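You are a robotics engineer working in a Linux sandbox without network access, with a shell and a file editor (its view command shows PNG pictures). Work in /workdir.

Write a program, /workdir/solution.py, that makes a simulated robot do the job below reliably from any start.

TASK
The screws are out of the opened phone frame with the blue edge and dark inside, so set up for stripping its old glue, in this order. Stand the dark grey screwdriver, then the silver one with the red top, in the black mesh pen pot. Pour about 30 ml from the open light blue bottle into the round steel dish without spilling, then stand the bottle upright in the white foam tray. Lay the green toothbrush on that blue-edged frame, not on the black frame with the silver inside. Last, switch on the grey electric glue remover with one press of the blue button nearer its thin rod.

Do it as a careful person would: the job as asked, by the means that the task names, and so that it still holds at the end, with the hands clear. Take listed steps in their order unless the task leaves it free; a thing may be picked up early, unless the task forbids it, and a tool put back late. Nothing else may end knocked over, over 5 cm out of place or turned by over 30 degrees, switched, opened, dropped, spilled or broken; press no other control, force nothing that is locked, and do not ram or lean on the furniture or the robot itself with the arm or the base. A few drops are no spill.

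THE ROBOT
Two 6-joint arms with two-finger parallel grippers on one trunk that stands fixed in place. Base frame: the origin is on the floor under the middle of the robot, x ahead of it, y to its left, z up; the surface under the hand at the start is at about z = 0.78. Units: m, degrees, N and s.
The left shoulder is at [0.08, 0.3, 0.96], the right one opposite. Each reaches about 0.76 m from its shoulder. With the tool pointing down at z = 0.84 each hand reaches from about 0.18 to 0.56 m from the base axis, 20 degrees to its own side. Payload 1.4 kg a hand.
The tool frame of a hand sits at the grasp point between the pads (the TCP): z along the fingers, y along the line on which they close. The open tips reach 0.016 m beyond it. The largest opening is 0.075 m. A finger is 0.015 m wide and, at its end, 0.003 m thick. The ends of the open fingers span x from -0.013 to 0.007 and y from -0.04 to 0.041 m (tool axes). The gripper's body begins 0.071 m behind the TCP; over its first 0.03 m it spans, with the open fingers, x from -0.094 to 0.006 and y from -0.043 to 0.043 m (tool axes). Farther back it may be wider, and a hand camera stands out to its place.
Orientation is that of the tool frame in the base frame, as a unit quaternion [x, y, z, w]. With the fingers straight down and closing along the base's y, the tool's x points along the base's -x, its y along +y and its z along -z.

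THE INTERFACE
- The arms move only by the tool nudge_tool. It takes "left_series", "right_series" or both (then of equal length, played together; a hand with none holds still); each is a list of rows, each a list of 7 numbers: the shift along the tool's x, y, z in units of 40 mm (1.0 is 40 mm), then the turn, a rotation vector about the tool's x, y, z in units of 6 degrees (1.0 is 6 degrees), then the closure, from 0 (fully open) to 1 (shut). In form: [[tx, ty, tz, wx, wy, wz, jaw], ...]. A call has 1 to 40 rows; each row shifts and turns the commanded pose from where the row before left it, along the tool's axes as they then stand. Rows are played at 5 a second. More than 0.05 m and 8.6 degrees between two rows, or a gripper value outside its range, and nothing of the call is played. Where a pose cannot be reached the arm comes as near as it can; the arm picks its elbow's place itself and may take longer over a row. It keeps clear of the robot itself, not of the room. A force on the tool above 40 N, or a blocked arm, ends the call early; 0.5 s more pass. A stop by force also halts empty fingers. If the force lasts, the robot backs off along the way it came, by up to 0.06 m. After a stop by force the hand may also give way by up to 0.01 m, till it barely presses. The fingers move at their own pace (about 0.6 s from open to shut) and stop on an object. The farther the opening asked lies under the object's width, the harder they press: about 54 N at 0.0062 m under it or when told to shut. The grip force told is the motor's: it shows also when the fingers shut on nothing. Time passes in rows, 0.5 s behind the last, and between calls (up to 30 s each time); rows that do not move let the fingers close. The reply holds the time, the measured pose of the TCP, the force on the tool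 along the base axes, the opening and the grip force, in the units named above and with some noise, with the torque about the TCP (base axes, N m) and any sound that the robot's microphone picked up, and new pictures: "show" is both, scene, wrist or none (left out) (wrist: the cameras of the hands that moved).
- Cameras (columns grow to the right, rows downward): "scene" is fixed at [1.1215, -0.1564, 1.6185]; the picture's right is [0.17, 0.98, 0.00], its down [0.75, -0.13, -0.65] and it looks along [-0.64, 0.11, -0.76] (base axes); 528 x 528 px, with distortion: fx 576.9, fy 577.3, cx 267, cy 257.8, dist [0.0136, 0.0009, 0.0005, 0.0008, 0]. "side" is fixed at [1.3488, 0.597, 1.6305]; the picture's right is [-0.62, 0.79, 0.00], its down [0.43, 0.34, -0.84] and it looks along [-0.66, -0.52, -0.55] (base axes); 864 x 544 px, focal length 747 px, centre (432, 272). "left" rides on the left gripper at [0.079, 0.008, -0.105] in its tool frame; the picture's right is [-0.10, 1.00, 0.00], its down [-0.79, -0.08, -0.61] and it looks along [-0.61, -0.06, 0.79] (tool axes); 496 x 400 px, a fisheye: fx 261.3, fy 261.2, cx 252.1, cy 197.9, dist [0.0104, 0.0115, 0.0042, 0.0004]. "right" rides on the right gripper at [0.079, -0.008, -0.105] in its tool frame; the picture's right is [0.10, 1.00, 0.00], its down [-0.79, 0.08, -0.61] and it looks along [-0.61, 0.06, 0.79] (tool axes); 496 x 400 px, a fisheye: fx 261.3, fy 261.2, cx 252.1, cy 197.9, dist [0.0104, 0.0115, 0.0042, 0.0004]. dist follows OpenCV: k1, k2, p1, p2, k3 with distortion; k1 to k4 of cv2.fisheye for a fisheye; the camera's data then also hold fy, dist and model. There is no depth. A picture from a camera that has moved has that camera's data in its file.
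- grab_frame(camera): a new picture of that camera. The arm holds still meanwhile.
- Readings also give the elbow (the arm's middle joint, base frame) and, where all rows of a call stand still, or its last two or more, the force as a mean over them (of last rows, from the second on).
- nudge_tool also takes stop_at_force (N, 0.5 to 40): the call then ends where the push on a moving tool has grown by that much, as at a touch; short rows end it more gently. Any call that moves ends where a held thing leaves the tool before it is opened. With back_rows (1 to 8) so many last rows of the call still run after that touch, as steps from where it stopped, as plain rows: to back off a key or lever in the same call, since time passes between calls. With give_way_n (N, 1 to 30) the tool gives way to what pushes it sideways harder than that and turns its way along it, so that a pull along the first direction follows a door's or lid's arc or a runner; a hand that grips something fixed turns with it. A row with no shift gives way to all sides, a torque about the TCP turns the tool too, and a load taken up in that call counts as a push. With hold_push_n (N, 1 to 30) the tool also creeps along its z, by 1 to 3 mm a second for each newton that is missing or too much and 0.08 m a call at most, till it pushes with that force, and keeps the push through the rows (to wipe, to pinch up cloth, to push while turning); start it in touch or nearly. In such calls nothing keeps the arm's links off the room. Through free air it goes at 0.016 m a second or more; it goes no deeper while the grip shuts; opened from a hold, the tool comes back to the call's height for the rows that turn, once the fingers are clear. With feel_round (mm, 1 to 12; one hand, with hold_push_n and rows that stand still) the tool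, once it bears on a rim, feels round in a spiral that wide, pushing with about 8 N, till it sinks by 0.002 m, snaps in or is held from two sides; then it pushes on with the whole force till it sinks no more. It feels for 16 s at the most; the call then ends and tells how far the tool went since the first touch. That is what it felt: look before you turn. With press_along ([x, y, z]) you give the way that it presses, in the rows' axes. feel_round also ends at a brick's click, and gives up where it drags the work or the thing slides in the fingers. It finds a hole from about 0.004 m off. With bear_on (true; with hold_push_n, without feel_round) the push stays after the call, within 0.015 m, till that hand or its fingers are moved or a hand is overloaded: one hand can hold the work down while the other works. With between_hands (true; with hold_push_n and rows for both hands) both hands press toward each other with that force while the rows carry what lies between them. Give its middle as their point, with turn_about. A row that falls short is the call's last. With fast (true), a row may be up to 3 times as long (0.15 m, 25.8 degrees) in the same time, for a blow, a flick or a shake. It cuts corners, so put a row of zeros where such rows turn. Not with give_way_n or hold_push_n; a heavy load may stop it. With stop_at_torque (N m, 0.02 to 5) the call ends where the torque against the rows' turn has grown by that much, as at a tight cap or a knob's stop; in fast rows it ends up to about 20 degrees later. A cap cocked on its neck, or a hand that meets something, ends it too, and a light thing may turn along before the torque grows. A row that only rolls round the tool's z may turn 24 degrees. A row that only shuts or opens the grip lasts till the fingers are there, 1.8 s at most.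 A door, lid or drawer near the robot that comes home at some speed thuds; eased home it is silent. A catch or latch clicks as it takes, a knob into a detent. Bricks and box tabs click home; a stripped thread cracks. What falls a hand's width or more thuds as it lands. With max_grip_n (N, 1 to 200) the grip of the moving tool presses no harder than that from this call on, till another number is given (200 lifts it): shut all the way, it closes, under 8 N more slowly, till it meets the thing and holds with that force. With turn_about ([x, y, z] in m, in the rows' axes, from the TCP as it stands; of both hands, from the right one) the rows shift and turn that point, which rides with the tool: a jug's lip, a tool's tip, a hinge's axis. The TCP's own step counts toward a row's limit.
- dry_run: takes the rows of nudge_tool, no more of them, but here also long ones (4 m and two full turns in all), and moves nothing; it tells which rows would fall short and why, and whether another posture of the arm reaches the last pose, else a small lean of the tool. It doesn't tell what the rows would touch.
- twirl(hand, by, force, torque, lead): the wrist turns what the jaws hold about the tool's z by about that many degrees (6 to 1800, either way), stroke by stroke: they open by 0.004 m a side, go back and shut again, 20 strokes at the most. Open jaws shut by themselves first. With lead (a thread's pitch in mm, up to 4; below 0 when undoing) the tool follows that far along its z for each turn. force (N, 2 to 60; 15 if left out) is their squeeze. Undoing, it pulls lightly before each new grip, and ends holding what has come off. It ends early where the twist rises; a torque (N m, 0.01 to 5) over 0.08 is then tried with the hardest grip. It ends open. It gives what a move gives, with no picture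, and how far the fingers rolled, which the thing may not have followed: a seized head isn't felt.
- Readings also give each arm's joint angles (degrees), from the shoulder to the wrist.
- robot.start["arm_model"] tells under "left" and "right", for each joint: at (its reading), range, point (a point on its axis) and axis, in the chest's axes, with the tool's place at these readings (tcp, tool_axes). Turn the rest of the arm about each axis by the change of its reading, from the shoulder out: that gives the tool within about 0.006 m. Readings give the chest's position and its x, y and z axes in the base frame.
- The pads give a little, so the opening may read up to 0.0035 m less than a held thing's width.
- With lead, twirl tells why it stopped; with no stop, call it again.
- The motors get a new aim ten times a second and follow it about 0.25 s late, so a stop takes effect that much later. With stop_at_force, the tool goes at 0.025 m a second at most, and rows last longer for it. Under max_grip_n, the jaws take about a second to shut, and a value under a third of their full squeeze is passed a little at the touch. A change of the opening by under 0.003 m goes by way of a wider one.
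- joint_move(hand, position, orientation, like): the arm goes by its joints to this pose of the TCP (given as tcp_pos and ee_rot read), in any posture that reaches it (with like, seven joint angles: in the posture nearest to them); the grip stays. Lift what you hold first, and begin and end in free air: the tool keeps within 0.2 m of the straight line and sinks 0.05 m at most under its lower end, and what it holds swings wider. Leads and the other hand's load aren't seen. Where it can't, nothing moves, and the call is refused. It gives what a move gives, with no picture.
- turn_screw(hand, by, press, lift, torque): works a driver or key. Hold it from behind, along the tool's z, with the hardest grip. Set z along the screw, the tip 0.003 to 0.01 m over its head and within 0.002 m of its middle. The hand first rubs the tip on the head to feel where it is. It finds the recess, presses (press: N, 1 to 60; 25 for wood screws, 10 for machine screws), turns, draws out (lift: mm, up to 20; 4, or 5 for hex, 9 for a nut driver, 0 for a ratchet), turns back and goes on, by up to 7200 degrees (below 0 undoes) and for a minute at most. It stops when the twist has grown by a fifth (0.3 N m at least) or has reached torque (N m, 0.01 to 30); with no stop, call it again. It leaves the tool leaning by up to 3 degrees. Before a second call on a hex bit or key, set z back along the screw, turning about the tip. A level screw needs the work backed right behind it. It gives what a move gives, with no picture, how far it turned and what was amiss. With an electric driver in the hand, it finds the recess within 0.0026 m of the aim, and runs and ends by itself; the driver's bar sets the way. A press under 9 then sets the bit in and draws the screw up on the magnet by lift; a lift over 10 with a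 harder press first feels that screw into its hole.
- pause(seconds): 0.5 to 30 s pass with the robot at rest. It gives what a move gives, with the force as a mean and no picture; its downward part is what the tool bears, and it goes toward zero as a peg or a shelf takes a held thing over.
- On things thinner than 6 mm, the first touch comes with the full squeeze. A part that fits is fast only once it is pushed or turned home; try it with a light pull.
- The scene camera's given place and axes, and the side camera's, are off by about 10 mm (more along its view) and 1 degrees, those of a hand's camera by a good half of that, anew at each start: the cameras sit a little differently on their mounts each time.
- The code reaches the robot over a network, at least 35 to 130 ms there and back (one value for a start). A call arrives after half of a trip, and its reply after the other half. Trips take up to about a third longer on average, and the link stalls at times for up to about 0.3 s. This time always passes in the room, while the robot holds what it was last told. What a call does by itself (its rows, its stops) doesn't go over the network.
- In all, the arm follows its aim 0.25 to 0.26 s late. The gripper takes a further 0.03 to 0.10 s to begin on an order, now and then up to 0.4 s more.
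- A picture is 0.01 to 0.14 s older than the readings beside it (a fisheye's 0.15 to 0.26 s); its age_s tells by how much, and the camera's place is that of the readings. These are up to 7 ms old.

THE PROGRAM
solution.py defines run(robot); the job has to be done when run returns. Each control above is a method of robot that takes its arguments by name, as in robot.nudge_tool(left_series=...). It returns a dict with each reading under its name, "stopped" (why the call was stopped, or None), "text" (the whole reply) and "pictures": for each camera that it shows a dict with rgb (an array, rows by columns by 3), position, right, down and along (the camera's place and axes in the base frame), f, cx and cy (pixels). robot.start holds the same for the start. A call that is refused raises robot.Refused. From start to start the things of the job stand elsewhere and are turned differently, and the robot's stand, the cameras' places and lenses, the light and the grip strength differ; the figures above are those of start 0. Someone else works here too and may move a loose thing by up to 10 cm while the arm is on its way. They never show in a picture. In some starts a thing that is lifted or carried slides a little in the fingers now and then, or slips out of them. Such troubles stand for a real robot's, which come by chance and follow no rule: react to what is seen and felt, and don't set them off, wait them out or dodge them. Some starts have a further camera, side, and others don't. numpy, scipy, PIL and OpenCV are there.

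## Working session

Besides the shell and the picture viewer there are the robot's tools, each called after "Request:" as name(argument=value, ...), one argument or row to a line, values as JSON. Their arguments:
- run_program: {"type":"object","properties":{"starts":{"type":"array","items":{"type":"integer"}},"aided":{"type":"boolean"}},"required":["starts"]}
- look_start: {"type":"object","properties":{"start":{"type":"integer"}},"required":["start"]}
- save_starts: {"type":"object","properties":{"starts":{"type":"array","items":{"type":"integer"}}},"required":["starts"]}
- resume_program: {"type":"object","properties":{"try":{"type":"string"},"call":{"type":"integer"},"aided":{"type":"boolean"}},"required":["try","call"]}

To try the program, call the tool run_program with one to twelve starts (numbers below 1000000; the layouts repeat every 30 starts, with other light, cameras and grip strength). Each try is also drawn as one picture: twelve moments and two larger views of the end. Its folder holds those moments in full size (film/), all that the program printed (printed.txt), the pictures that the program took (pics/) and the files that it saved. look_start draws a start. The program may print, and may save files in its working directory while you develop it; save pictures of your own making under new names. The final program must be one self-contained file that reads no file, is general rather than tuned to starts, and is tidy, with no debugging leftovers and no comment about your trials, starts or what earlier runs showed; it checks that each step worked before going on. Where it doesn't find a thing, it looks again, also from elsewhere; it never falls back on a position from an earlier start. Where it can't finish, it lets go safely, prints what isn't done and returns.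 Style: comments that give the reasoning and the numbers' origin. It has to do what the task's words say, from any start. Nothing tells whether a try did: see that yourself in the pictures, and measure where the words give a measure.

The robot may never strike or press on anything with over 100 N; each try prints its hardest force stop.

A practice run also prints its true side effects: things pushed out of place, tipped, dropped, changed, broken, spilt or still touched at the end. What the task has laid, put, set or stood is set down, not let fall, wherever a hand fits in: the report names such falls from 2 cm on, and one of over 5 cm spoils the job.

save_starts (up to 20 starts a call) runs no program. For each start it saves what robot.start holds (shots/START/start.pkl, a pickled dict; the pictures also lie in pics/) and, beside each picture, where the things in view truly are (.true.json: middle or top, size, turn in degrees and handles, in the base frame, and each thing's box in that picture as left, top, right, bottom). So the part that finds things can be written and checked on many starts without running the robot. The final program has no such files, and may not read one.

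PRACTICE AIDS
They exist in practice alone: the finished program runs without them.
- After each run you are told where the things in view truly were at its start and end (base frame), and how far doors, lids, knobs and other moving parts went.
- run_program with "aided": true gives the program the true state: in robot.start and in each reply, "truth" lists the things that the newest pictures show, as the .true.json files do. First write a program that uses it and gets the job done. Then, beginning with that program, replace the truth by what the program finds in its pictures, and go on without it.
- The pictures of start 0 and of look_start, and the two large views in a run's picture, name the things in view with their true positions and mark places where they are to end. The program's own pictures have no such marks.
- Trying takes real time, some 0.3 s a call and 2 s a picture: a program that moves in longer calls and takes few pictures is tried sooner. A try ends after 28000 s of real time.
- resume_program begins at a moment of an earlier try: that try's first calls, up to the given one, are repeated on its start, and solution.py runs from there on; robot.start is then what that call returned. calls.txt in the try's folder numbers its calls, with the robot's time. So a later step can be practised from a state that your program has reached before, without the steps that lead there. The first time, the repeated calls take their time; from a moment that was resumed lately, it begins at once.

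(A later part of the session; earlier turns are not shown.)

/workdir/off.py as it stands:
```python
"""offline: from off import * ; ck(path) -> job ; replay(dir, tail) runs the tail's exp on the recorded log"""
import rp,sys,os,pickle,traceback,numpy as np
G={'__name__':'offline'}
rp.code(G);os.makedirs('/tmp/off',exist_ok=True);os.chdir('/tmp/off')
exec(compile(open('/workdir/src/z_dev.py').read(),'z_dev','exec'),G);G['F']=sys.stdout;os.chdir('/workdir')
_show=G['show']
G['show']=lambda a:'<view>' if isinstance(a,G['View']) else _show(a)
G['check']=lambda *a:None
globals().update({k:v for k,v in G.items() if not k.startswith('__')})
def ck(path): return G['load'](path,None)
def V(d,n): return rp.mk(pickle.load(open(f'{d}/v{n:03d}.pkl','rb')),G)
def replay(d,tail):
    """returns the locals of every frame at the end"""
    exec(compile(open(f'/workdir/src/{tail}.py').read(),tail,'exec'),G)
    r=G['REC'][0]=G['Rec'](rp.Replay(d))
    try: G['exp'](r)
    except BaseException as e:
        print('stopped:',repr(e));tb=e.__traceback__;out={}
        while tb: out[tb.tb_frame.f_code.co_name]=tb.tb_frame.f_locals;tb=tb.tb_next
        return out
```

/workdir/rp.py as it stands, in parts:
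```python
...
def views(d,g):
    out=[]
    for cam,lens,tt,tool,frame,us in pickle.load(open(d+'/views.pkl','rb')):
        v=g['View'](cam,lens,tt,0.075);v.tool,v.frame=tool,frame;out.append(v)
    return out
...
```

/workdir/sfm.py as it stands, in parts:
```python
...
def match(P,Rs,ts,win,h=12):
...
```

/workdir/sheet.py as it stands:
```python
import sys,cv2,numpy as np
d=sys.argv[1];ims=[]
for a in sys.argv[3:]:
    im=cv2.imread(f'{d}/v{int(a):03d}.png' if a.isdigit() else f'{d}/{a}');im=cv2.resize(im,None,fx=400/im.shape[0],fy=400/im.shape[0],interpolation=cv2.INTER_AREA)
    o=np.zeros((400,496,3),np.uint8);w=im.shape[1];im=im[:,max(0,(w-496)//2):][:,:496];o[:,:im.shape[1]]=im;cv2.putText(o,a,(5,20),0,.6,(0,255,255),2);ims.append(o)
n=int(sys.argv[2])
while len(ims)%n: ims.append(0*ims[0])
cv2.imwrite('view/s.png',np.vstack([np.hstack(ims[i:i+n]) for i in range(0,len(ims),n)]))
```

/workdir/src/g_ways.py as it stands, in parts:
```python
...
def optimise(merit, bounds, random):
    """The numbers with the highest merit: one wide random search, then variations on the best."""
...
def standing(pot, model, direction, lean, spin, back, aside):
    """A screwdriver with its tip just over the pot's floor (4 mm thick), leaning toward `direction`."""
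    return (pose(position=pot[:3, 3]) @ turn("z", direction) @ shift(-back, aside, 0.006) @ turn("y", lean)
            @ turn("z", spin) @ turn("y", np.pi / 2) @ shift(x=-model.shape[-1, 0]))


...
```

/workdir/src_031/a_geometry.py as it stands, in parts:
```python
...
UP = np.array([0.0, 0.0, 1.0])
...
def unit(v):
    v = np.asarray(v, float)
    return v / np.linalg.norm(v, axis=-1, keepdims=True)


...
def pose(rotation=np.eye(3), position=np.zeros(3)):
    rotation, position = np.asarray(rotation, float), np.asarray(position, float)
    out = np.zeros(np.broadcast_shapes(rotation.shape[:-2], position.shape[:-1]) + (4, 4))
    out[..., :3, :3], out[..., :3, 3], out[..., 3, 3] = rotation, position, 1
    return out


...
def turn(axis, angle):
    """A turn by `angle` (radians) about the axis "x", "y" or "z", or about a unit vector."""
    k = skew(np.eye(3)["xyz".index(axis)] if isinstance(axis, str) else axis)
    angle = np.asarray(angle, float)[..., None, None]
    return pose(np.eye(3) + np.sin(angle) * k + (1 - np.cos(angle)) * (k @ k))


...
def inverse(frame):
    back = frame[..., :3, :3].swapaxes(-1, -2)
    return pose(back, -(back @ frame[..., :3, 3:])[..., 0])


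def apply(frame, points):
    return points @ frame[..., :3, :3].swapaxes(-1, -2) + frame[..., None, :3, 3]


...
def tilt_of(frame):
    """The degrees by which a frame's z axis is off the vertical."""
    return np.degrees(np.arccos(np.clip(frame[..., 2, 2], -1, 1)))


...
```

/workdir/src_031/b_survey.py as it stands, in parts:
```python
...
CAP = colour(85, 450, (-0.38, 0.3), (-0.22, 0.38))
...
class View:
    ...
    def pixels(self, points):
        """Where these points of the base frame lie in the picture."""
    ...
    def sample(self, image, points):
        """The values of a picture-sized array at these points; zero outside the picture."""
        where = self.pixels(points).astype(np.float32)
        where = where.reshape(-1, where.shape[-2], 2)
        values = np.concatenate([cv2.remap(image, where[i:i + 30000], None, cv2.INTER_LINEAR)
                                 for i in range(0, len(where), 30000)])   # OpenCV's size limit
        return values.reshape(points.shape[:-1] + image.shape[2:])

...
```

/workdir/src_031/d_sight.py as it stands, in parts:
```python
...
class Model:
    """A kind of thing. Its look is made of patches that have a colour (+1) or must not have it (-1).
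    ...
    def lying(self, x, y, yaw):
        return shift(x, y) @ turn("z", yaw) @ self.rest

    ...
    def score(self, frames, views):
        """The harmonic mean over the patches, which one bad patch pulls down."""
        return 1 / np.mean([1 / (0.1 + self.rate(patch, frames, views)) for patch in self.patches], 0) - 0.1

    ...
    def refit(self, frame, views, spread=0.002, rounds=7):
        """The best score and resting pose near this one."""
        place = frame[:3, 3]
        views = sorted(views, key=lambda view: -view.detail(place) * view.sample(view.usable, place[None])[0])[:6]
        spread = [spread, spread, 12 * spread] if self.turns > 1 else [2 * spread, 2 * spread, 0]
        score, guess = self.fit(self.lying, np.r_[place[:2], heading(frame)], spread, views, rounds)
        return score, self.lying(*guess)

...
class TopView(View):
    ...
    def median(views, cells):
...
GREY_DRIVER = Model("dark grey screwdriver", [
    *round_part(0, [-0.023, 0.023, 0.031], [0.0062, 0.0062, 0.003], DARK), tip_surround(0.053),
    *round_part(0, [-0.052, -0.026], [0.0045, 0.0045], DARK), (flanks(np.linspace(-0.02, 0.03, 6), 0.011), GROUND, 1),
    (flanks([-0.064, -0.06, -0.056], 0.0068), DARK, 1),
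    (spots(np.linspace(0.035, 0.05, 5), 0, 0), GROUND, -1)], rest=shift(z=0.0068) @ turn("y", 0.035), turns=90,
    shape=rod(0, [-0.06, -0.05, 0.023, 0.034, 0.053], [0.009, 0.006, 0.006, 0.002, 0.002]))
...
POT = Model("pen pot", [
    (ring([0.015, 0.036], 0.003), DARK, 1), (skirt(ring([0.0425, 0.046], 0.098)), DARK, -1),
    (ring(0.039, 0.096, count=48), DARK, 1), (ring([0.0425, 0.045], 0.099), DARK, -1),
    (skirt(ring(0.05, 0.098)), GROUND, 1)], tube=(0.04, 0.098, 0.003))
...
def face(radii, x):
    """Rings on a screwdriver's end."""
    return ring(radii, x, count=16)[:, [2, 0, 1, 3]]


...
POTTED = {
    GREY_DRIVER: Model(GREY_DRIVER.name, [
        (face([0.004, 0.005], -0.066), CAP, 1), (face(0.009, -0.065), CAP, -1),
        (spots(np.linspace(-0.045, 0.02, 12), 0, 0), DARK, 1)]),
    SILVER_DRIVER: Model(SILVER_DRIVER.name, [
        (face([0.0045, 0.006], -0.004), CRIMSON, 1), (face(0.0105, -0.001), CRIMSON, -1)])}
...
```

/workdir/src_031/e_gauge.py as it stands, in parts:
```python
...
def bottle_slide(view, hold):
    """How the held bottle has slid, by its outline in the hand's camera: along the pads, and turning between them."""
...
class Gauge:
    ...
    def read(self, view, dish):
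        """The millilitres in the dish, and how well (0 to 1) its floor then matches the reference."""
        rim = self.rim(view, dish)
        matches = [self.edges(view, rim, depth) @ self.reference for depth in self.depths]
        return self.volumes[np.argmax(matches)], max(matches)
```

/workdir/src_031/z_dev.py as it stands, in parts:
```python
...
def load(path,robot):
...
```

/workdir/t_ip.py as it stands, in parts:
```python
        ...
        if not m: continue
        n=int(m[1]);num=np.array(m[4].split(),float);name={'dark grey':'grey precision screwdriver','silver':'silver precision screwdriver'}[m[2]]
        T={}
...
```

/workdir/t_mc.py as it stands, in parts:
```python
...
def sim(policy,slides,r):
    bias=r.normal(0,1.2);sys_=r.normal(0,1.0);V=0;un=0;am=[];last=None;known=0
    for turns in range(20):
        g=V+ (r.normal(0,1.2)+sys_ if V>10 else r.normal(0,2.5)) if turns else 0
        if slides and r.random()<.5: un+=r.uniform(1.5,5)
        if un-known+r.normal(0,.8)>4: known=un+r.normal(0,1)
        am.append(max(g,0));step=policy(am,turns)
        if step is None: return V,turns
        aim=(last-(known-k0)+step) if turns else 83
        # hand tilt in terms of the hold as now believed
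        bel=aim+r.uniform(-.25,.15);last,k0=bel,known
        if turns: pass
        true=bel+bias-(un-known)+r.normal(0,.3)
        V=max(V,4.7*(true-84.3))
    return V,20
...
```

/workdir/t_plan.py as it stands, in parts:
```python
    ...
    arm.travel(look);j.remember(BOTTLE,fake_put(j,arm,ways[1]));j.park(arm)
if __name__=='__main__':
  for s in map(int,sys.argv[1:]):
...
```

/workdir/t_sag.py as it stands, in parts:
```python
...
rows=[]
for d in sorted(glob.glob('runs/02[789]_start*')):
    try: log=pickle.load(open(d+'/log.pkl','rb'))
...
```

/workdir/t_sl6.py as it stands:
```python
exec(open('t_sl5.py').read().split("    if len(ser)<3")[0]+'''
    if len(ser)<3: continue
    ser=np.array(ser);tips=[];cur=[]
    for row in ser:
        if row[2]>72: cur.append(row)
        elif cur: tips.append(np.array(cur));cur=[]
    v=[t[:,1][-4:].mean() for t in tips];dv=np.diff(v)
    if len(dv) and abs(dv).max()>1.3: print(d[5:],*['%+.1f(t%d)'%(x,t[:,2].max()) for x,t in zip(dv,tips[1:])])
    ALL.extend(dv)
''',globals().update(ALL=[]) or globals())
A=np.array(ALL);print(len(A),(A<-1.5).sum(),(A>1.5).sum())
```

```bash
cd /workdir; sed -n '/def regain_aim/,$p' src/c_motion.py | sed -n '12,110p'; cat > t_lag.py <<'E'
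import re,glob,pickle,numpy as np
from scipy.spatial.transform import Rotation as R
np.set_printoptions(suppress=True,precision=1)
out={}
for d in sorted(glob.glob('runs/02[89]_start*')+glob.glob('runs/03[024]_start*')):
    L=open(d+'/out.txt').read().split('\n');log=pickle.load(open(d+'/log.pkl','rb'))
    for l in L:
        m=re.match(r'\s*(\d+).* put (.*?) (0\.\d+) \S+ <v\d+ (\w+)',l)
        if not m: continue
        n,s=int(m[1]),m[4]
        while n>0 and not(log[n][0]=='nudge_tool' and len(log[n][1].get(s+'_series',[]))>2): n-=1
        p=n-1
        while s+'_tcp_pos' not in log[p][2]: p-=1
        M=R.from_quat(log[p][2][s+'_ee_rot']).as_matrix();cmd=M@np.array(log[n][1][s+'_series'])[:,:3].sum(0)*40
        got=1000*np.subtract(log[n][2][s+'_tcp_pos'],log[p][2][s+'_tcp_pos'])
        out.setdefault((m[2],np.linalg.norm(cmd)>70),[]).append(np.r_[np.linalg.norm(cmd),got-cmd,np.linalg.norm(got-cmd)])
for k,v in out.items():
    v=np.array(v);print(k,len(v),'cmd',np.median(v[:,0]).round(),'z lag',np.percentile(v[:,3],[0,50,90,100]),'all',np.percentile(v[:,4],[50,90,100]))
E
python3 t_lag.py
```

```text
        """Commanded poses through these true postures, in steps no longer than the pace."""
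        told = np.vstack([self.chain.backward(self.aim), postures - self.survey.offsets[self.side]])
        told[0] = np.where(np.isnan(told[0]), told[1], told[0])
        dense = np.vstack([np.linspace(a, b, 2 + int(abs(b - a).max() / 0.02))[1:] for a, b in zip(told, told[1:])])
        dense = np.vstack([told[0], dense])
        tools = self.chain.forward(dense)
        steps = inverse(tools[:-1]) @ tools[1:]
        effort = np.max([np.linalg.norm(steps[:, :3, 3], axis=1) / pace[0],
                         np.degrees(np.linalg.norm(rotvec(steps), axis=1)) / pace[1],
                         np.degrees(abs(np.diff(dense, axis=0)).max(1)) / (1.5 * pace[1])], 0)
        effort = np.r_[0, np.cumsum(effort + 1e-9)]
        marks = np.linspace(0, effort[-1], int(np.ceil(effort[-1])) + 1)[1:]
        return self.chain.forward(np.stack([np.interp(marks, effort, joint) for joint in dense.T], 1))

    def drive(self, postures, pace=STEADY, **options):
        self.send(self.aims(postures, pace), **options)

    def allowed(self, postures):
        """Whether the robot's own check against meeting itself passes this path."""
        aims = self.aims(postures, STEADY)
        aims = aims[np.unique(np.linspace(0, len(aims) - 1, 40).astype(int))]
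        return not any("fall short" in key for key in self.robot.dry_run(**self.rows(aims)))

    def line(self, goal, pace=STEADY, **options):
        """Go straight to a true pose."""
        start = self.tool
        postures = self.chain.backward(np.array([blend(start, goal, part) for part in np.linspace(0, 1, 9)[1:]]))
        if self.slack(postures[-1]) < -0.02 or np.isnan(postures).any():
            raise Setback(f"the {self.side} arm cannot follow its path")
        self.drive(postures, pace, **options)

    def settle(self, goal, within=0.001):
        """The soft joints stop some millimetres short; aim beyond the goal until the hand is there."""
        wanted, offsets = self.chain.backward(goal), self.survey.offsets[self.side]
        for _ in range(5):
            aim = self.chain.backward(self.aim) + 0.85 * (wanted - self.chain.backward(self.tool))
            # Friction and sag make up 13 mm and 2.2 degrees at most; a longer lead would be pressing on something.
            pressing = not alike(self.chain.forward(aim), self.chain.forward(wanted - offsets), 0.016, 0.05)
            if pressing or apart(self.tool, goal) < within:
                break
            self.drive([aim + offsets], GENTLE)
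        return apart(self.tool, goal)

    def travel(self, goal):
        """Go to a true pose by a path of postures that keeps clear of everything."""
        start, end = self.q, self.chain.backward(goal)
        if self.slack(end) < 0:
            raise Setback(f"the {self.side} arm cannot reach its goal")
        ends = self.gap(np.array([start, end]) + self.sag)
        steepest = max(SAFE_TILT, self.lean(self.tool), self.lean(goal)) + 1

        def berth(a, b):
            """The least gap on an edge; leaving and arriving at a tight spot does not count."""
            run = np.linspace(a, b, 3 + int(abs(b - a).max() / 0.04))
            gaps, tools = self.gap(run + self.sag), self.chain.forward(run)
            if self.slack(run[1:]).min() < -0.02 or self.lean(tools).max() > steepest:
                return -1
            excused = np.min([gap - 0.004 + 0.15 * apart(tools, tool) for gap, tool in zip(ends, (self.tool, goal))], 0)
            return gaps[gaps < excused].min(initial=1)

        # A roadmap of postures: above and behind both ends, drawn in from them, then ever more scattered ones.
        nodes = [self.chain.backward(shift(z=rise) @ tool @ shift(z=-back)) for tool in (self.tool, goal)
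                 for rise, back in ((0.05, 0), (0.11, 0), (0.04, 0.05))]
        nodes += [np.r_[q[0], self.chain.backward(self.rest)[1:]] for q in (start, end)]
        nodes, berths = [start, end] + [q for q in nodes if self.slack(q) > 0], {}
        for wanted, scatter in zip(np.geomspace(0.03, 0.01, 14), np.linspace(0.1, 0.45, 14)):
            lengths = abs(np.array(nodes)[:, None] - nodes).max(-1) + 0.1
            while True:   # edges are checked only once they lie on the shortest route
                for edge, gap in berths.items():
                    lengths[edge] *= gap >= wanted
                before = csgraph.dijkstra(lengths, indices=0, return_predecessors=True)[1]
                if before[1] < 0:
                    break
                route = [1]
                while route[0]:
                    route.insert(0, before[route[0]])
                unchecked = [edge for edge in zip(route, route[1:]) if edge not in berths]
                if not unchecked:
                    return self.drive(np.array(nodes)[route[1:]], LOADED if self.thing else STEADY)
                berths[unchecked[-1]] = berth(*(nodes[k] for k in unchecked[-1]))
            more = start + self.random.random((80, 1)) * (end - start)
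            more += scatter * self.random.normal([0, -0.7, 0, -0.4, 0, 0], 1, more.shape)
            more = more[(self.slack(more) > 0.05) & (self.lean(self.chain.forward(more)) < SAFE_TILT)]
            nodes += list(more[self.gap(more + self.sag) > 0.035][:3])
        raise Setback(f"the {self.side} arm finds no clear path")

    def grip(self, opening, **options):
        self.opening = opening
        self.send([self.aim], **options)
('dark grey screwdriver', np.True_) 39 cmd 107.0 z lag [-2.5  0.4  4.5 15.2] all [ 2.5  5.4 15.3]
('silver screwdriver', np.True_) 40 cmd 107.0 z lag [-1.9  0.   4.8 12.9] all [ 2.3  5.2 12.9]
('light blue bottle', np.False_) 42 cmd 42.0 z lag [-0.7  4.7  9.5 27.5] all [ 5.5  9.6 27.6]
('green toothbrush', np.False_) 40 cmd 29.0 z lag [-3.7  4.2  9.9 17.1] all [ 5.3 10.4 17.6]
('dark grey screwdriver', np.False_) 16 cmd 42.0 z lag [0.  3.2 6.3 6.8] all [4.4 6.9 7.5]
('silver screwdriver', np.False_) 4 cmd 40.0 z lag [ 1.1  3.   8.1 10.2] all [ 5.  10.1 11.7]
```

```bash
cd /workdir; cat > t_ip2.py <<'E'
from off import *
import re,glob,multiprocessing as mp
def cases():
  for d in sorted(glob.glob('runs/02[789]_start*')+glob.glob('runs/03[024]_start*')):
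    L=open(d+'/out.txt').read().split('\n');log=pickle.load(open(d+'/log.pkl','rb'))
    def truth(n):
        T={}
        for _,_,r in log[:n+1]:
            for t in r.get('truth') or []:
                if 'centre' in t: T[t['name']]=t
        return T
    for l in L:
        m=re.match(r'\s*(\d+).*locate pen pot (\S+) \((\S+) (\S+) .*<v(\d+) \w+> <v(\d+)',l)
        if m and float(m[2])>.78:
            T=truth(int(m[1]));g=T.get('grey precision screwdriver');s=T.get('silver precision screwdriver')
            if not g or not s or s['centre'][2]>.81 and np.hypot(*np.subtract(s['centre'],T['pen pot']['centre'])[:2])<.03: continue
            inside=.81<g['centre'][2]<.85 and np.hypot(*np.subtract(g['centre'],T['pen pot']['centre'])[:2])<.03
            yield d,int(m[5]),int(m[6]),float(m[3])/1000,float(m[4])/1000,np.radians(g['yaw']+180) if inside else None
M0=POTTED[GREY_DRIVER]
M1=Model('x',M0.patches+[(face([0.0003],-0.066),CAP,-1)])
def work(c):
    d,a,b,x,y,true=c;views=[V(d,a),V(d,b)];rnd=np.random.default_rng(0)
    pots=[POT.refit(POT.lying(x,y,0),[v],.003)[1] for v in views]
    res=[]
    for M in(M0,M1):
      for use in([0],[1],[0,1]):
        def sc(n): return np.mean([M.score(standing(pots[k],GREY_DRIVER,n[0],n[1],0*n[1],n[2],0*n[1]),[views[k]]) for k in use],0)
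        if true is None: res.append((np.nan,optimise(sc,[(-np.pi,np.pi),(.2,.72),(.02,.037)],rnd)[0]))
        else: res.append((optimise(sc,[(true-.7,true+.7),(.2,.72),(.02,.037)],rnd)[0],optimise(sc,[(true+1,true+2*np.pi-1),(.2,.72),(.02,.037)],rnd)[0]))
    return res
C=list(cases());print(len(C))
with mp.Pool(6) as p: Rz=np.array(p.map(work,C))
pickle.dump((C,Rz),open('/tmp/ip2.pkl','wb'))
for j,name in enumerate(['M0 top','M0 slant','M0 both','M1 top','M1 slant','M1 both']):
    t,f=Rz[:,j].T;ok=~np.isnan(t)
    print(name,'true',np.percentile(t[ok],[0,3,10,50]).round(3),'false',np.percentile(f,[50,90,97,100]).round(3),'min margin',np.sort((t-f)[ok])[:4].round(3))
E
nproc; time OMP_NUM_THREADS=1 python3 t_ip2.py
```

```text
2
143
M0 top true [0.799 0.8   0.811 0.912] false [0.698 0.785 0.813 0.832] min margin [0.036 0.048 0.05  0.082]
M0 slant true [0.535 0.689 0.739 0.857] false [0.702 0.772 0.825 0.89 ] min margin [-0.222 -0.069 -0.063 -0.061]
M0 both true [0.589 0.623 0.701 0.81 ] false [0.588 0.663 0.689 0.783] min margin [0.02  0.028 0.04  0.041]
M1 top true [0.767 0.805 0.834 0.908] false [0.658 0.709 0.736 0.771] min margin [0.1   0.102 0.159 0.16 ]
M1 slant true [0.509 0.625 0.663 0.72 ] false [0.657 0.727 0.797 0.865] min margin [-0.119 -0.095 -0.092 -0.09 ]
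M1 both true [0.623 0.64  0.686 0.756] false [0.587 0.63  0.64  0.713] min margin [-0.006 -0.     0.014  0.019]
real	0m44.964s
user	1m21.898s
sys	0m1.257s
```

```bash
cd /workdir; cat > t_ip3.py <<'E'
from off import *
import multiprocessing as mp
rows=[r for r in pickle.load(open('/tmp/ip.pkl','rb')) if r[1]=='dark grey']
M0=POTTED[GREY_DRIVER]
Ms=[M0,Model('x',M0.patches+[(face([0.0003],-0.066),CAP,-1)])]
def work(r):
    d,_,n,_,_,true,xy=r;v=V(d,n);pot=POT.refit(POT.lying(float(xy[0])/1000,float(xy[1])/1000,0),[v],.001)[1];res=[]
    for M in Ms:
      for seed in range(3):
        rnd=np.random.default_rng(seed)
        sc=lambda n: M.score(standing(pot,GREY_DRIVER,n[0],n[1],0*n[1],n[2],0*n[1]),[v])
        s,num=optimise(sc,[(-np.pi,np.pi),(.2,.72),(.02,.037)],rnd);res.append((s,np.degrees((num[0]-true+np.pi)%(2*np.pi)-np.pi)))
    return res,np.degrees(np.arccos(unit(v.eye-pot[:3,3]-.08*UP)[2]))
with mp.Pool(2) as p: out=p.map(work,rows)
for r,(res,sl) in zip(rows,out):
    res=np.array(res)
    if abs(res[:,1]).max()>22 or res[3:,0].min()<.83: print(r[0][5:],r[2],'slant %.0f'%sl,' '.join('%.2f/%.0f'%tuple(x) for x in res))
print(len(rows))
E
time OMP_NUM_THREADS=1 python3 t_ip3.py
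```

```text
027_start2 16 slant 5 0.83/-8 0.80/-6 0.84/-8 0.83/-7 0.83/-8 0.80/-7
027_start2 17 slant 40 0.95/-11 0.95/-12 0.94/-9 0.79/-12 0.80/-11 0.76/-6
027_start2 18 slant 37 0.89/-11 0.89/-10 0.90/-10 0.71/-23 0.71/-11 0.71/-6
027_start2 19 slant 3 0.80/-7 0.79/-7 0.79/-8 0.82/-6 0.83/-7 0.82/-7
027_start22 31 slant 46 0.89/-3 0.89/6 0.89/-4 0.73/-13 0.72/-12 0.72/-12
027_start26 17 slant 37 0.97/22 0.97/22 0.97/22 0.69/24 0.69/27 0.69/25
027_start26 18 slant 37 0.91/-7 0.91/-4 0.91/-7 0.75/-8 0.74/-7 0.75/-7
028_start35 33 slant 2 0.76/-5 0.76/-1 0.76/-4 0.83/-4 0.79/-5 0.82/-4
028_start35 34 slant 40 0.87/-8 0.87/-8 0.87/-7 0.72/-12 0.73/-8 0.74/-9
028_start44 26 slant 1 0.75/25 0.75/26 0.75/26 0.83/1 0.80/1 0.81/0
028_start44 27 slant 36 0.88/-3 0.88/-4 0.88/-1 0.72/0 0.72/0 0.69/-3
029_start46 49 slant 3 0.76/30 0.80/-3 0.76/28 0.82/-4 0.84/-4 0.82/-5
029_start46 50 slant 40 0.88/-2 0.87/-2 0.87/-1 0.71/-7 0.70/-95 0.70/-92
029_start58 35 slant 2 0.81/-2 0.82/-3 0.83/-3 0.84/-3 0.84/-2 0.82/-3
030_start60 18 slant 3 0.93/11 0.93/11 0.93/11 0.75/175 0.88/10 0.86/11
030_start67 62 slant 5 0.84/1 0.85/1 0.87/1 0.79/1 0.80/1 0.83/0
030_start80 29 slant 3 0.86/2 0.86/3 0.86/2 0.83/1 0.80/1 0.78/3
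032_start102 35 slant 2 0.83/4 0.84/4 0.84/4 0.86/4 0.82/5 0.73/4
032_start104 35 slant 2 0.88/-0 0.88/1 0.89/-0 0.87/0 0.76/1 0.86/0
034_start109 22 slant 4 0.80/-142 0.81/-143 0.81/-143 0.80/-3 0.80/-2 0.80/-3
60
real	0m9.731s
user	0m15.049s
sys	0m0.535s
```

```bash
cd /workdir; cat > t_ip4.py <<'E'
from off import *
import multiprocessing as mp
C,_=pickle.load(open('/tmp/ip2.pkl','rb'))
items=[(d,n,x,y,t) for d,a,b,x,y,t in C for n in(a,b)]
items+=[(r[0],r[2],float(r[6][0])/1000,float(r[6][1])/1000,r[5]) for r in pickle.load(open('/tmp/ip.pkl','rb')) if r[1]=='dark grey']
M0=POTTED[GREY_DRIVER]
Ms=[M0,Model('x',M0.patches+[(face([0.0003],-0.066),CAP,-1)]),Model('x',M0.patches[:2]+[(face([0.0003],-0.066),CAP,-1)]+M0.patches)]
def work(r):
    d,n,x,y,true=r;v=V(d,n);pot=POT.refit(POT.lying(x,y,0),[v],.002)[1];res=[]
    for M in Ms:
        rnd=np.random.default_rng(0)
        sc=lambda n: M.score(standing(pot,GREY_DRIVER,n[0],n[1],0*n[1],n[2],0*n[1]),[v])
        fits=[optimise(sc,[(a,a+np.pi/3),(.2,.72),(.02,.037)],rnd) for a in np.arange(6)*np.pi/3]
        e=[999 if true is None else abs(np.degrees((num[0]-true+np.pi)%(2*np.pi)-np.pi)) for s,num in fits]
        res.append((max([s for (s,_),x in zip(fits,e) if x<40],default=np.nan),max(s for (s,_),x in zip(fits,e) if x>55)))
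    return res,np.degrees(np.arccos(unit(v.eye-pot[:3,3]-.08*UP)[2]))
with mp.Pool(2) as p: out=p.map(work,items)
Rz=np.array([o[0] for o in out]);sl=np.array([o[1] for o in out])
for nm,sel in(('top',sl<15),('slant',sl>=15)):
  for j in range(len(Ms)):
    t,f=Rz[sel,j].T;ok=~np.isnan(t)
    print(nm,j,ok.sum(),'true',np.percentile(t[ok],[0,3,10,50]).round(3),'false',np.percentile(f,[50,90,97,100]).round(3),'min margin',np.sort((t-f)[ok])[:5].round(3))
E
time OMP_NUM_THREADS=1 python3 t_ip4.py
```

```text
top 0 116 true [0.784 0.799 0.813 0.909] false [0.716 0.792 0.809 0.843] min margin [0.003 0.024 0.031 0.044 0.054]
top 1 116 true [0.77  0.813 0.832 0.916] false [0.662 0.717 0.744 0.771] min margin [0.097 0.099 0.135 0.138 0.141]
top 2 116 true [0.771 0.8   0.821 0.907] false [0.637 0.679 0.717 0.751] min margin [0.136 0.148 0.165 0.166 0.168]
slant 0 83 true [0.537 0.656 0.746 0.874] false [0.702 0.775 0.83  0.894] min margin [-0.177 -0.155 -0.084 -0.071 -0.066]
slant 1 82 true [0.509 0.611 0.669 0.727] false [0.66  0.727 0.785 0.869] min margin [-0.144 -0.121 -0.11  -0.073 -0.072]
slant 2 83 true [0.545 0.609 0.641 0.703] false [0.655 0.719 0.764 0.835] min margin [-0.149 -0.119 -0.095 -0.092 -0.089]
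real	2m15.932s
user	4m9.144s
sys	0m1.977s
```

```bash
cd /workdir; cat > t_lag2.py <<'E'
import re,glob,pickle,numpy as np
from scipy.spatial.transform import Rotation as R
np.set_printoptions(suppress=True,precision=1,linewidth=200)
out={}
for d in sorted(glob.glob('runs/02[789]_start*')+glob.glob('runs/03[024]_start*')):
    L=open(d+'/out.txt').read().split('\n');log=pickle.load(open(d+'/log.pkl','rb'))
    for l in L:
        m=re.match(r'\s*(\d+).* put (.*?) (0\.\d+) \S+ <v\d+ (\w+)',l)
        if not m: continue
        n,s=int(m[1]),m[4];e=n
        while s+'_tcp_pos' not in log[e][2]: e-=1
        while n>0 and not(log[n][0]=='nudge_tool' and len(log[n][1].get(s+'_series',[]))>2): n-=1
        long=len(log[n][1][s+'_series'])>7
        v=1000*np.subtract(log[n][2][s+'_tcp_pos'],log[e][2][s+'_tcp_pos'])-[0,0,8]
        out.setdefault((m[2],long),[]).append(np.r_[v[2],np.hypot(*v[:2]),1000*float(m[3])])
        if long and v[2]>6: print(d,m[2],m[1],v,m[3])
for k,v in out.items():
    v=np.array(v);print(k,len(v),'z',np.percentile(v[:,0],[0,10,50,90,100]),'xy',np.percentile(v[:,1],[50,90,100]),'miss',np.percentile(v[:,2],[50,90,100]))
E
python3 t_lag2.py
```

```text
('dark grey screwdriver', True) 47 z [-1.3  0.   1.9  4.5  5.9] xy [2.5 3.9 5.7] miss [1.  1.4 2.2]
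('silver screwdriver', False) 5 z [-2.5 -0.5  3.5  5.3  5.9] xy [2.6 3.3 3.4] miss [1.4 4.1 5.8]
('silver screwdriver', True) 49 z [-2.3 -0.6  1.9  3.9  4.6] xy [2.7 4.1 6.2] miss [1.  1.4 1.5]
('light blue bottle', False) 55 z [-8.1 -3.6  2.7  7.1  8.8] xy [2.5 4.5 9.5] miss [ 1.9  6.  31.8]
('green toothbrush', False) 45 z [-0.5  3.3  6.7  9.2 10. ] xy [1.7 3.7 5.3] miss [ 1.2  1.5 10.8]
('dark grey screwdriver', False) 17 z [0.7 1.7 3.1 4.  4.8] xy [2.5 3.2 4.2] miss [1.3 1.4 1.5]
```

```bash
cd /workdir; awk '/checkpoint 4/,/checkpoint 5/' runs/034_start112/out.txt | grep -v "there?" | cut -c1-110 | tail -62; python3 t_sl6.py | grep 034_ | cut -c1-200
```

```text
   [held] 251 err [1. 3. 1.] tilt 47 49.7 w 0.0348
   [held] 253 err [1. 3. 1.] tilt 47 49.8 w 0.0348
 253  150 1300 hold light blue bottle 0.0348 <v096 right> (63.9 -0.0 38.0 |115)
 253  150 1300 slide 0.6623 (3.0 0.0 0.3 |0) -3.7624
   [held] 256 err [5. 2. 1.] tilt 66 69.0 w 0.0348
   [held] 262 err [6. 3. 2.] tilt 87 90.8 w 0.0348
 262  151 1343 tipped 90.7426 91.8664 90.8030 [ 0.004 -0.01   0.077] <v100 right>
   [held] 263 err [1. 3. 2.] tilt 47 49.4 w 0.0348
   [held] 264 err [ 0. -0. -0.] tilt 40 40.6 w 0.0348
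   [held] 267 err [-0. -0.  0.] tilt 40 40.9 w 0.0348
 267  151 1381 hold light blue bottle 0.0348 <v101 right> (63.9 -0.0 38.0 |115)
 267  151 1381 slide 0.6544 (0.7 0.0 1.1 |0) -1.7581
 267  151 1381 gauge 0 25.2637 0.9875 (625.7 -127.7 780.0 |0) <v103 right>
   [held] 268 err [4. 3. 4.] tilt 47 49.7 w 0.0348
   [held] 269 err [4. 2. 3.] tilt 47 49.6 w 0.0348
 269  151 1405 hold light blue bottle 0.0348 <v104 right> (63.9 -0.0 38.0 |115)
 269  152 1406 slide 0.6503 (4.5 0.0 2.3 |0) -2.2352
   [held] 270 err [ 3.  2. -0.] tilt 48 49.5 w 0.0348
   [held] 271 err [ 3.  2. -1.] tilt 48 49.5 w 0.0348
 271  152 1413 hold light blue bottle 0.0348 <v105 right> (66.9 0.0 42.8 |116)
 271  152 1413 slide 0.6530 (-0.0 0.0 0.2 |0) -0.3692
   [held] 276 err [4. 2. 2.] tilt 85 87.3 w 0.0348
   [held] 281 err [5. 3. 1.] tilt 88 90.3 w 0.0348
 281  153 1493 tipped 90.3625 91.5245 90.2767 [ 0.006 -0.009  0.078] <v109 right>
   [held] 282 err [-1.  3.  1.] tilt 48 49.6 w 0.0348
   [held] 283 err [-1. -0. -1.] tilt 40 39.9 w 0.0348
   [held] 287 err [-2.  0. -0.] tilt 41 40.7 w 0.0348
 287  153 1550 hold light blue bottle 0.0348 <v110 right> (66.9 0.0 42.8 |116)
 287  153 1550 slide 0.6597 (-1.6 0.0 0.7 |0) 0.4363
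 287  153 1550 gauge 0 25.7301 0.9879 (625.7 -127.7 780.0 |0) <v112 right>
   [held] 288 err [-1.  2.  1.] tilt 47 49.6 w 0.0348
   [held] 289 err [-1.  2.  1.] tilt 47 49.6 w 0.0348
 289  153 1577 hold light blue bottle 0.0348 <v113 right> (66.9 0.0 42.8 |116)
 289  154 1577 slide 0.6507 (0.8 0.0 1.0 |0) -1.3744
   [held] 292 err [4. 3. 1.] tilt 66 69.1 w 0.0348
   [held] 299 err [5. 3. 3.] tilt 89 92.0 w 0.0348
 299  154 1645 tipped 91.8575 93.1999 92.0154 [ 0.005 -0.008  0.079] <v117 right>
   [held] 300 err [-1.  3.  4.] tilt 44 49.6 w 0.0348
   [held] 301 err [-1. -0.  2.] tilt 39 39.9 w 0.0348
   [held] 303 err [-3. -0.  2.] tilt 39 40.1 w 0.0348
 303  154 1685 hold light blue bottle 0.0348 <v118 right> (66.9 0.0 42.8 |116)
 303  155 1685 slide 0.6416 (-1.2 0.0 1.7 |0) -4.6084
 303  155 1685 gauge 0 25.2637 0.9874 (625.7 -127.7 780.0 |0) <v120 right>
   [held] 304 err [ 4.  3. -2.] tilt 53 49.4 w 0.0348
   [held] 306 err [ 4.  3. -2.] tilt 53 49.8 w 0.0348
 306  155 1709 hold light blue bottle 0.0348 <v121 right> (62.0 0.0 49.7 |119)
 306  155 1710 slide 0.6651 (3.3 0.0 -0.2 |0) 5.9414
   [held] 307 err [1. 3. 1.] tilt 48 49.2 w 0.0348
   [held] 309 err [0. 3. 1.] tilt 48 49.5 w 0.0348
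 309  155 1721 hold light blue bottle 0.0348 <v122 right> (70.1 0.0 42.8 |115)
 309  156 1721 slide 0.6506 (0.4 0.0 -0.2 |0) -0.6096
   [held] 312 err [ 4.  2. -1.] tilt 67 68.8 w 0.0348
   [held] 317 err [4. 3. 2.] tilt 93 94.9 w 0.0346
   [held] 318 err [4. 3. 2.] tilt 93 94.9 w 0.0346
 318  156 1823 tipped 94.9663 95.8840 94.9256 [ 0.004 -0.008  0.079] <v126 right>
   [held] 319 err [-1.  3.  0.] tilt 48 49.3 w 0.0346
   [held] 320 err [-2. -1. -1.] tilt 40 40.4 w 0.0346
   [held] 323 err [-2. -0. -1.] tilt 41 40.8 w 0.0346
 323  157 1873 hold light blue bottle 0.0346 <v127 right> (70.1 0.0 42.8 |115)
 323  157 1873 slide 0.6652 (-2.0 0.0 0.7 |0) 0.8918
 323  157 1873 gauge 0 37.1767 0.9644 (625.7 -127.7 780.0 |0) <v129 right>
== checkpoint 5 call 323 rss 432
034_start112 +0.3(t87) -0.2(t90) -4.2(t87) -0.6(t88) -0.7(t89) +2.5(t93)
034_start116 -1.4(t86) +0.5(t90) -3.4(t88) -2.7(t87) -4.1(t85) -0.7(t86) +0.7(t88) -2.2(t88)
```

```bash
cd /workdir; python3 sheet.py runs/034_start112 3 113 117 118 122 126 127; sed -n '/^class View/,/^class Survey/p' src/b_survey.py
```

```text
class View:
    """One picture with its lens and its pose. The survey keeps `frame` corrected."""

    def __init__(self, camera, picture, tool=None, opening=0.0):
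        self.camera, self.lens = camera, picture
        self.told = from_axes([picture[k] for k in ("right", "down", "along")], picture["position"])
        self.frame = self.told
        self.told_tool = self.tool = tool     # the hand's pose, for a hand camera
        self.wobble = np.zeros(6)             # what the arm's error model leaves unexplained
        self.usable = self._usable(opening)
        # Cameras differ in gain and colour cast, so each picture is balanced on the orange bench.
        smooth = cv2.GaussianBlur(picture["rgb"].astype(np.float32), (0, 0), 0.6)
        red, green, blue = np.moveaxis(smooth, -1, 0)
        warm = (red > 70) & (green > 0.45 * red) & (green < 0.82 * red) & (blue < 0.7 * green)
        gain = ORANGE / np.median(smooth[warm], 0) if warm.sum() > 500 else 1
        self.smooth = (smooth * gain).astype(np.float32)
        red, green, blue = np.moveaxis(np.log(self.smooth + 4), -1, 0)
        # Brightness and hue apart, so that shade changes only the first; then where the room is seen.
        self.tones = np.dstack([(red + green + blue) / 3, red - green, blue - green, self.usable])

    def shows(self, shade):
        """1 where the picture has this colour."""
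        return (likeness(self.tones, shade) > 0.5) * self.tones[..., 3]

    @property
    def eye(self):
        return self.frame[:3, 3]

    def pixels(self, points):
        """Where these points of the base frame lie in the picture."""
        frame = self.frame.astype(points.dtype)
        x, y, z = np.moveaxis((points - frame[:3, 3]) @ frame[:3, :3], -1, 0)
        k = [float(value) for value in self.lens.get("dist", np.zeros(5))]
        if self.lens.get("model") == "fisheye":
            r = np.sqrt(x * x + y * y) + 1e-9
            angle = np.arctan2(r, z)
            a2 = angle * angle
            scale = angle * (1 + a2 * (k[0] + a2 * (k[1] + a2 * (k[2] + a2 * k[3])))) / r
            u, v = x * scale, y * scale
        else:
            x, y = x / np.maximum(z, 0.01), y / np.maximum(z, 0.01)
            r2 = x * x + y * y
            scale = 1 + r2 * (k[0] + r2 * (k[1] + r2 * k[4]))
            u = x * scale + 2 * k[2] * x * y + k[3] * (r2 + 2 * x * x)
            v = y * scale + 2 * k[3] * x * y + k[2] * (r2 + 2 * y * y)
        return np.stack([self.lens["f"] * u + self.lens["cx"],
                         self.lens.get("fy", self.lens["f"]) * v + self.lens["cy"]], -1)

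    def detail(self, points):
        """How much this view counts at a point: its pixels per square millimetre of bench."""
        line = self.eye - points
        return 1e-6 * self.lens["f"] ** 2 * (0.3 + 0.7 * abs(unit(line)[..., 2])) / (line ** 2).sum(-1)

    def sample(self, image, points):
        """The values of a picture-sized array at these points; zero outside the picture."""
        where = self.pixels(points).astype(np.float32)
        where = where.reshape(-1, where.shape[-2], 2)
        values = np.concatenate([cv2.remap(image, where[i:i + 30000], None, cv2.INTER_LINEAR)
                                 for i in range(0, len(where), 30000)])   # OpenCV's size limit
        return values.reshape(points.shape[:-1] + image.shape[2:])

    def hide(self, shape):
        """Leave out of all fits what lies behind these balls (rows of x, y, z and radius)."""
        lines = shape[:, :3] - self.eye
        far = np.linalg.norm(lines, axis=1)
        ahead = lines @ self.frame[:3, 2] > 0.3 * far
        shown = np.ones(self.usable.shape, np.float32)
        for centre, radius in zip(self.pixels(shape[ahead, :3]), self.lens["f"] * shape[ahead, 3] / far[ahead]):
            cv2.circle(shown, tuple(int(k) for k in centre), int(1.2 * radius) + 3, 0, -1)
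        self.tones[..., 3] *= shown
        return self

    def _usable(self, opening):
        """1 where the picture shows the room, 0 on its own hand and in the fisheye's dark corners."""
        height, width = self.lens["rgb"].shape[:2]
        usable = np.ones((height, width), np.float32)
        if self.tool is not None:
            parts = [finger_points(opening, sign) for sign in (-1, 1)]
            outlines = [self.pixels(apply(self.tool, part)) for part in parts]
            base = np.vstack(outlines)[:, 1].max() - 0.12 * height   # the body fills the rest below
            for outline in outlines:
                cv2.fillConvexPoly(usable, cv2.convexHull(outline.astype(np.int32)), 0)
            usable[int(base):] = 0
            rows, columns = np.indices(usable.shape)
            usable[np.hypot(columns - width / 2, rows - height / 2) > 0.57 * width] = 0
            # The camera sits up to some 8 mm off its nominal place, which is about 18 px on the fingers.
            usable = cv2.erode(usable, cv2.getStructuringElement(cv2.MORPH_ELLIPSE, (37, 37)))
        return usable


def plan_grid(xs, ys, z):
    return np.stack(np.broadcast_arrays(xs[:, None], ys[None, :], z), -1)


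class Survey:
```

View /workdir/view/s.png

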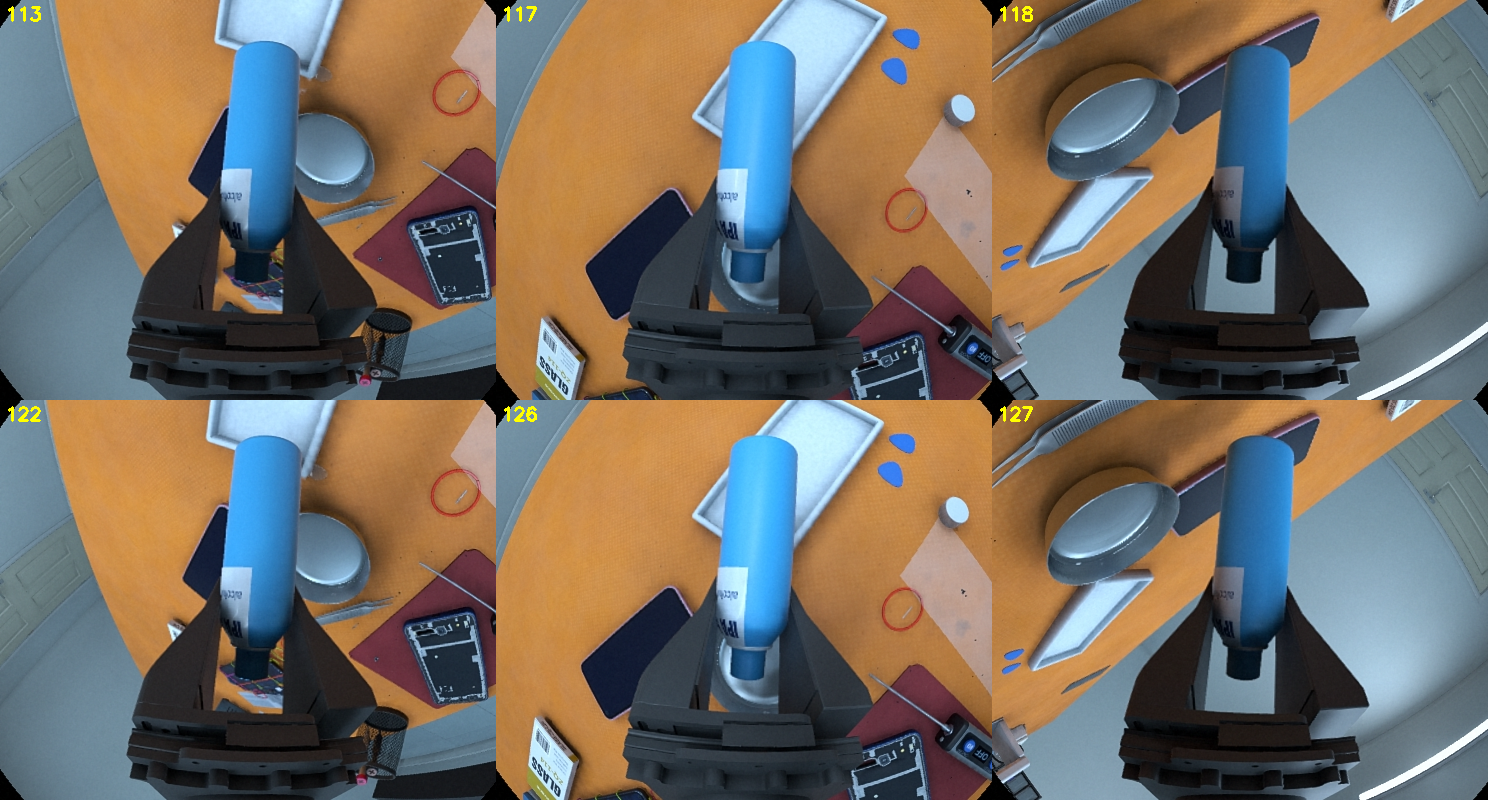

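```bash
cd /workdir; cat > t_fine0.py <<'E'
# collect: per run, per tipped view, the hold at that time and the true tilt
from off import *
import re,glob
data=[]
for d in sorted(glob.glob('runs/029_start*')+glob.glob('runs/03[024]_start*')):
    L=open(d+'/out.txt').read().split('\n');log=pickle.load(open(d+'/log.pkl','rb'));hold=None;seq=[];grasp=0
    def true(n):
        for _,_,r in log[n::-1]:
            for t in r.get('truth') or []:
                if t['name']=='alcohol bottle' and 'centre' in t: return t.get('tilt')
    for l in L:
        if 'shut light blue' in l: grasp+=1
        m=re.match(r'\s*(\d+).* hold light blue bottle \S+ <v(\d+) \w+> \((\S+) (\S+) (\S+) ',l)
        if m: hold=np.array(m.groups()[2:],float)/1000;seq.append(('hold',grasp,int(m[2]),hold,true(int(m[1]))))
        m=re.match(r'\s*(\d+).* tipped \S+ \S+ (\S+) .*<v(\d+)',l)
        if m: seq.append(('tip',grasp,int(m[3]),hold,true(int(m[1])),float(m[2])))
        m=re.search(r' gauge 0 (\S+)',l)
        if m: seq.append(('gauge',grasp,float(m[1])))
    # the hold's axis follows from the believed tilt at the tips
    for i,s in enumerate(seq):
        if s[0]=='tip':
            v=V(d,s[2]);M=v.tool[:3,:3];A=np.radians(np.arange(-180,180,.02));t=np.degrees(np.arccos(M[2,0]*np.sin(A)+M[2,2]*np.cos(A)))
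            a0=np.arctan2(-s[3][0],-s[3][2]);a=A[(abs(t-s[5])+1*(np.cos(A-a0)<.85)*100).argmin()]
            g=[x for x in seq[i:] if x[0]=='gauge'];e=[x for x in seq[:i] if x[0]=='hold'][-1]
            data.append(dict(d=d,grasp=s[1],v=s[2],hold=pose(position=s[3])@turn('y',a),true=s[4],believed=s[5],gauge=g[0][2] if g else np.nan,entry=e[2]))
pickle.dump(data,open('/tmp/fine.pkl','wb'));print(len(data))
E
python3 t_fine0.py; cat > t_fine1.py <<'E'
from off import *
import multiprocessing as mp
from scipy.optimize import least_squares
data=pickle.load(open('/tmp/fine.pkl','rb'));G['note']=lambda *a:None
def work(x):
    v=V(x['d'],x['v']);e=V(x['d'],x['entry']);return bottle_slide(v,x['hold']),bottle_slide(e,x['hold']),v.tool
with mp.Pool(2) as p: out=p.map(work,data)
for x,(s,se,tool) in zip(data,out): x['slide'],x['eslide'],x['tool']=s,se,tool
pickle.dump(data,open('/tmp/fine1.pkl','wb'))
def rep(name,f):
    res=[]
    for a,b in zip(data,data[1:]):
        if (a['d'],a['grasp'])==(b['d'],b['grasp']): res.append((f(b)-f(a))-(b['true']-a['true']))
    res=np.array(res);print(name,len(res),'rms %.2f'%res.std(),np.percentile(abs(res),[50,90,97,100]).round(2))
rep('believed',lambda x:x['believed'])
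rep('DE at tip',lambda x:tilt_of(x['tool']@x['slide']@x['hold']))
rep('DE at entry',lambda x:tilt_of(x['tool']@x['eslide']@x['hold']))
E
time OMP_NUM_THREADS=1 python3 t_fine1.py
```

```text
155
believed 122 rms 1.43 [0.51 2.6  3.65 5.25]
DE at tip 122 rms 0.73 [0.56 1.2  1.41 1.74]
DE at entry 122 rms 1.13 [0.6  1.74 2.69 4.86]
real	0m57.599s
user	1m48.198s
sys	0m1.441s
```

```bash
cd /workdir; cat > t_fine2.py <<'E'
from off import *
import multiprocessing as mp
from scipy.optimize import least_squares
data=pickle.load(open('/tmp/fine1.pkl','rb'))
def outline(view,hold):
    eye = apply(inverse(view.tool @ hold), view.eye[None])[0]
    toward = unit(eye * [1, 1, 0])
    across, edges = np.cross(UP, toward), []
    for z in np.r_[0.004:inverse(hold)[2, 3] - 0.016:0.002, 0.095:0.104:0.002, 0.108:0.119:0.002]:
        radius = np.interp(z, [0.09, 0.102, 0.105, 0.106], [0.0182, 0.012, 0.0112, 0.0086])
        slope = 0.52 * (0.09 < z < 0.105)
        ahead = (radius - slope * (eye[2] - z)) / (eye @ toward)
        for sign in (-1, 1):
            out = sign * np.sqrt(1 - ahead ** 2) * across + ahead * toward
            edges.append((z * UP + radius * out, unit(out + slope * UP)))
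    for z, radius, out, count in ((0.0, 0.0168, -UP, 20), (0.12, 0.0086, UP, 10)):
        half = np.sign((z * UP - eye) @ out) * toward
        edges += [(z * UP + radius * (np.sin(a) * across + np.cos(a) * half), out) for a in np.linspace(-1, 1, count)]
    return (*np.array(edges).swapaxes(0, 1),toward)
def refine(view,hold,reach=.0015,sig=3,fs=.0002,prior=1e-4):
    points,outs,toward=outline(view,hold)
    def moved(n): return pose(position=n[:3])@turn('y',n[3])@turn(hold[:3,:3]@toward,n[4])@hold
    n=np.zeros(5);steps=np.linspace(-reach,reach,31)
    for _ in range(2):
        probes=apply(view.tool@moved(n),(points[:,None]+outs[:,None]*steps[:,None]).reshape(-1,3)).reshape(len(points),-1,3)
        rise=np.linalg.norm(ndimage.gaussian_filter1d(view.sample(view.smooth,probes),sig,1,order=1),axis=-1)
        w=(rise/rise.max(1,keepdims=True))**8
        px=view.pixels(probes);found=(px*w[...,None]).sum(1)/w.sum(1)[:,None];nor=unit(px[:,-1]-px[:,0])
        st=rise.max(1);wt=st/(st+2)
        f=lambda n: np.r_[wt*((view.pixels(apply(view.tool@moved(n),points))-found)*nor).sum(1), n/[.01,.01,.01,.2,.2]*.3]
        r=least_squares(f,n,loss='cauchy',f_scale=.4,x_scale=[.001,.001,.001,.02,.02]);n=r.x
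    return pose(position=n[:3]*[1,0,1])@turn('y',n[3])@hold,np.median(abs(r.fun))
def rep(name,val):
    res=[]
    for i,(a,b) in enumerate(zip(data,data[1:])):
        if (a['d'],a['grasp'])==(b['d'],b['grasp']): res.append((val[i+1]-val[i])-(b['true']-a['true']))
    res=np.array(res);ab=np.array(val)-[x['true'] for x in data];print(name,len(res),'rms %.2f'%res.std(),np.percentile(abs(res),[50,90,97,100]).round(2),'abs %.2f+-%.2f'%(ab.mean(),ab.std()))
def work(x):
    v=V(x['d'],x['v']);out=[]
    for kw in({},dict(sig=5,reach=.002)):
        h,m=refine(v,x['slide']@x['hold'],**kw);out+=[tilt_of(v.tool@h),m]
    return out
if __name__=='__main__':
    with mp.Pool(2) as p: out=np.array(p.map(work,data))
    rep('DE',[tilt_of(x['tool']@x['slide']@x['hold']) for x in data]);rep('believed',[x['believed'] for x in data])
    rep('fine',out[:,0]);rep('fine5',out[:,2]);print(np.percentile(out[:,1],[10,50,90,100]))
    pickle.dump(out,open('/tmp/fine2.pkl','wb'))
E
time OMP_NUM_THREADS=1 python3 t_fine2.py
```

```text
DE 122 rms 0.73 [0.56 1.2  1.41 1.74] abs 0.26+-0.95
believed 122 rms 1.43 [0.51 2.6  3.65 5.25] abs 0.79+-1.60
fine 122 rms 0.76 [0.41 0.83 1.47 5.49] abs -0.49+-1.01
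fine5 122 rms 0.56 [0.38 0.85 1.24 1.7 ] abs -0.69+-0.79
[0.077 0.101 0.159 0.237]
real	0m6.379s
user	0m10.678s
sys	0m0.801s
```

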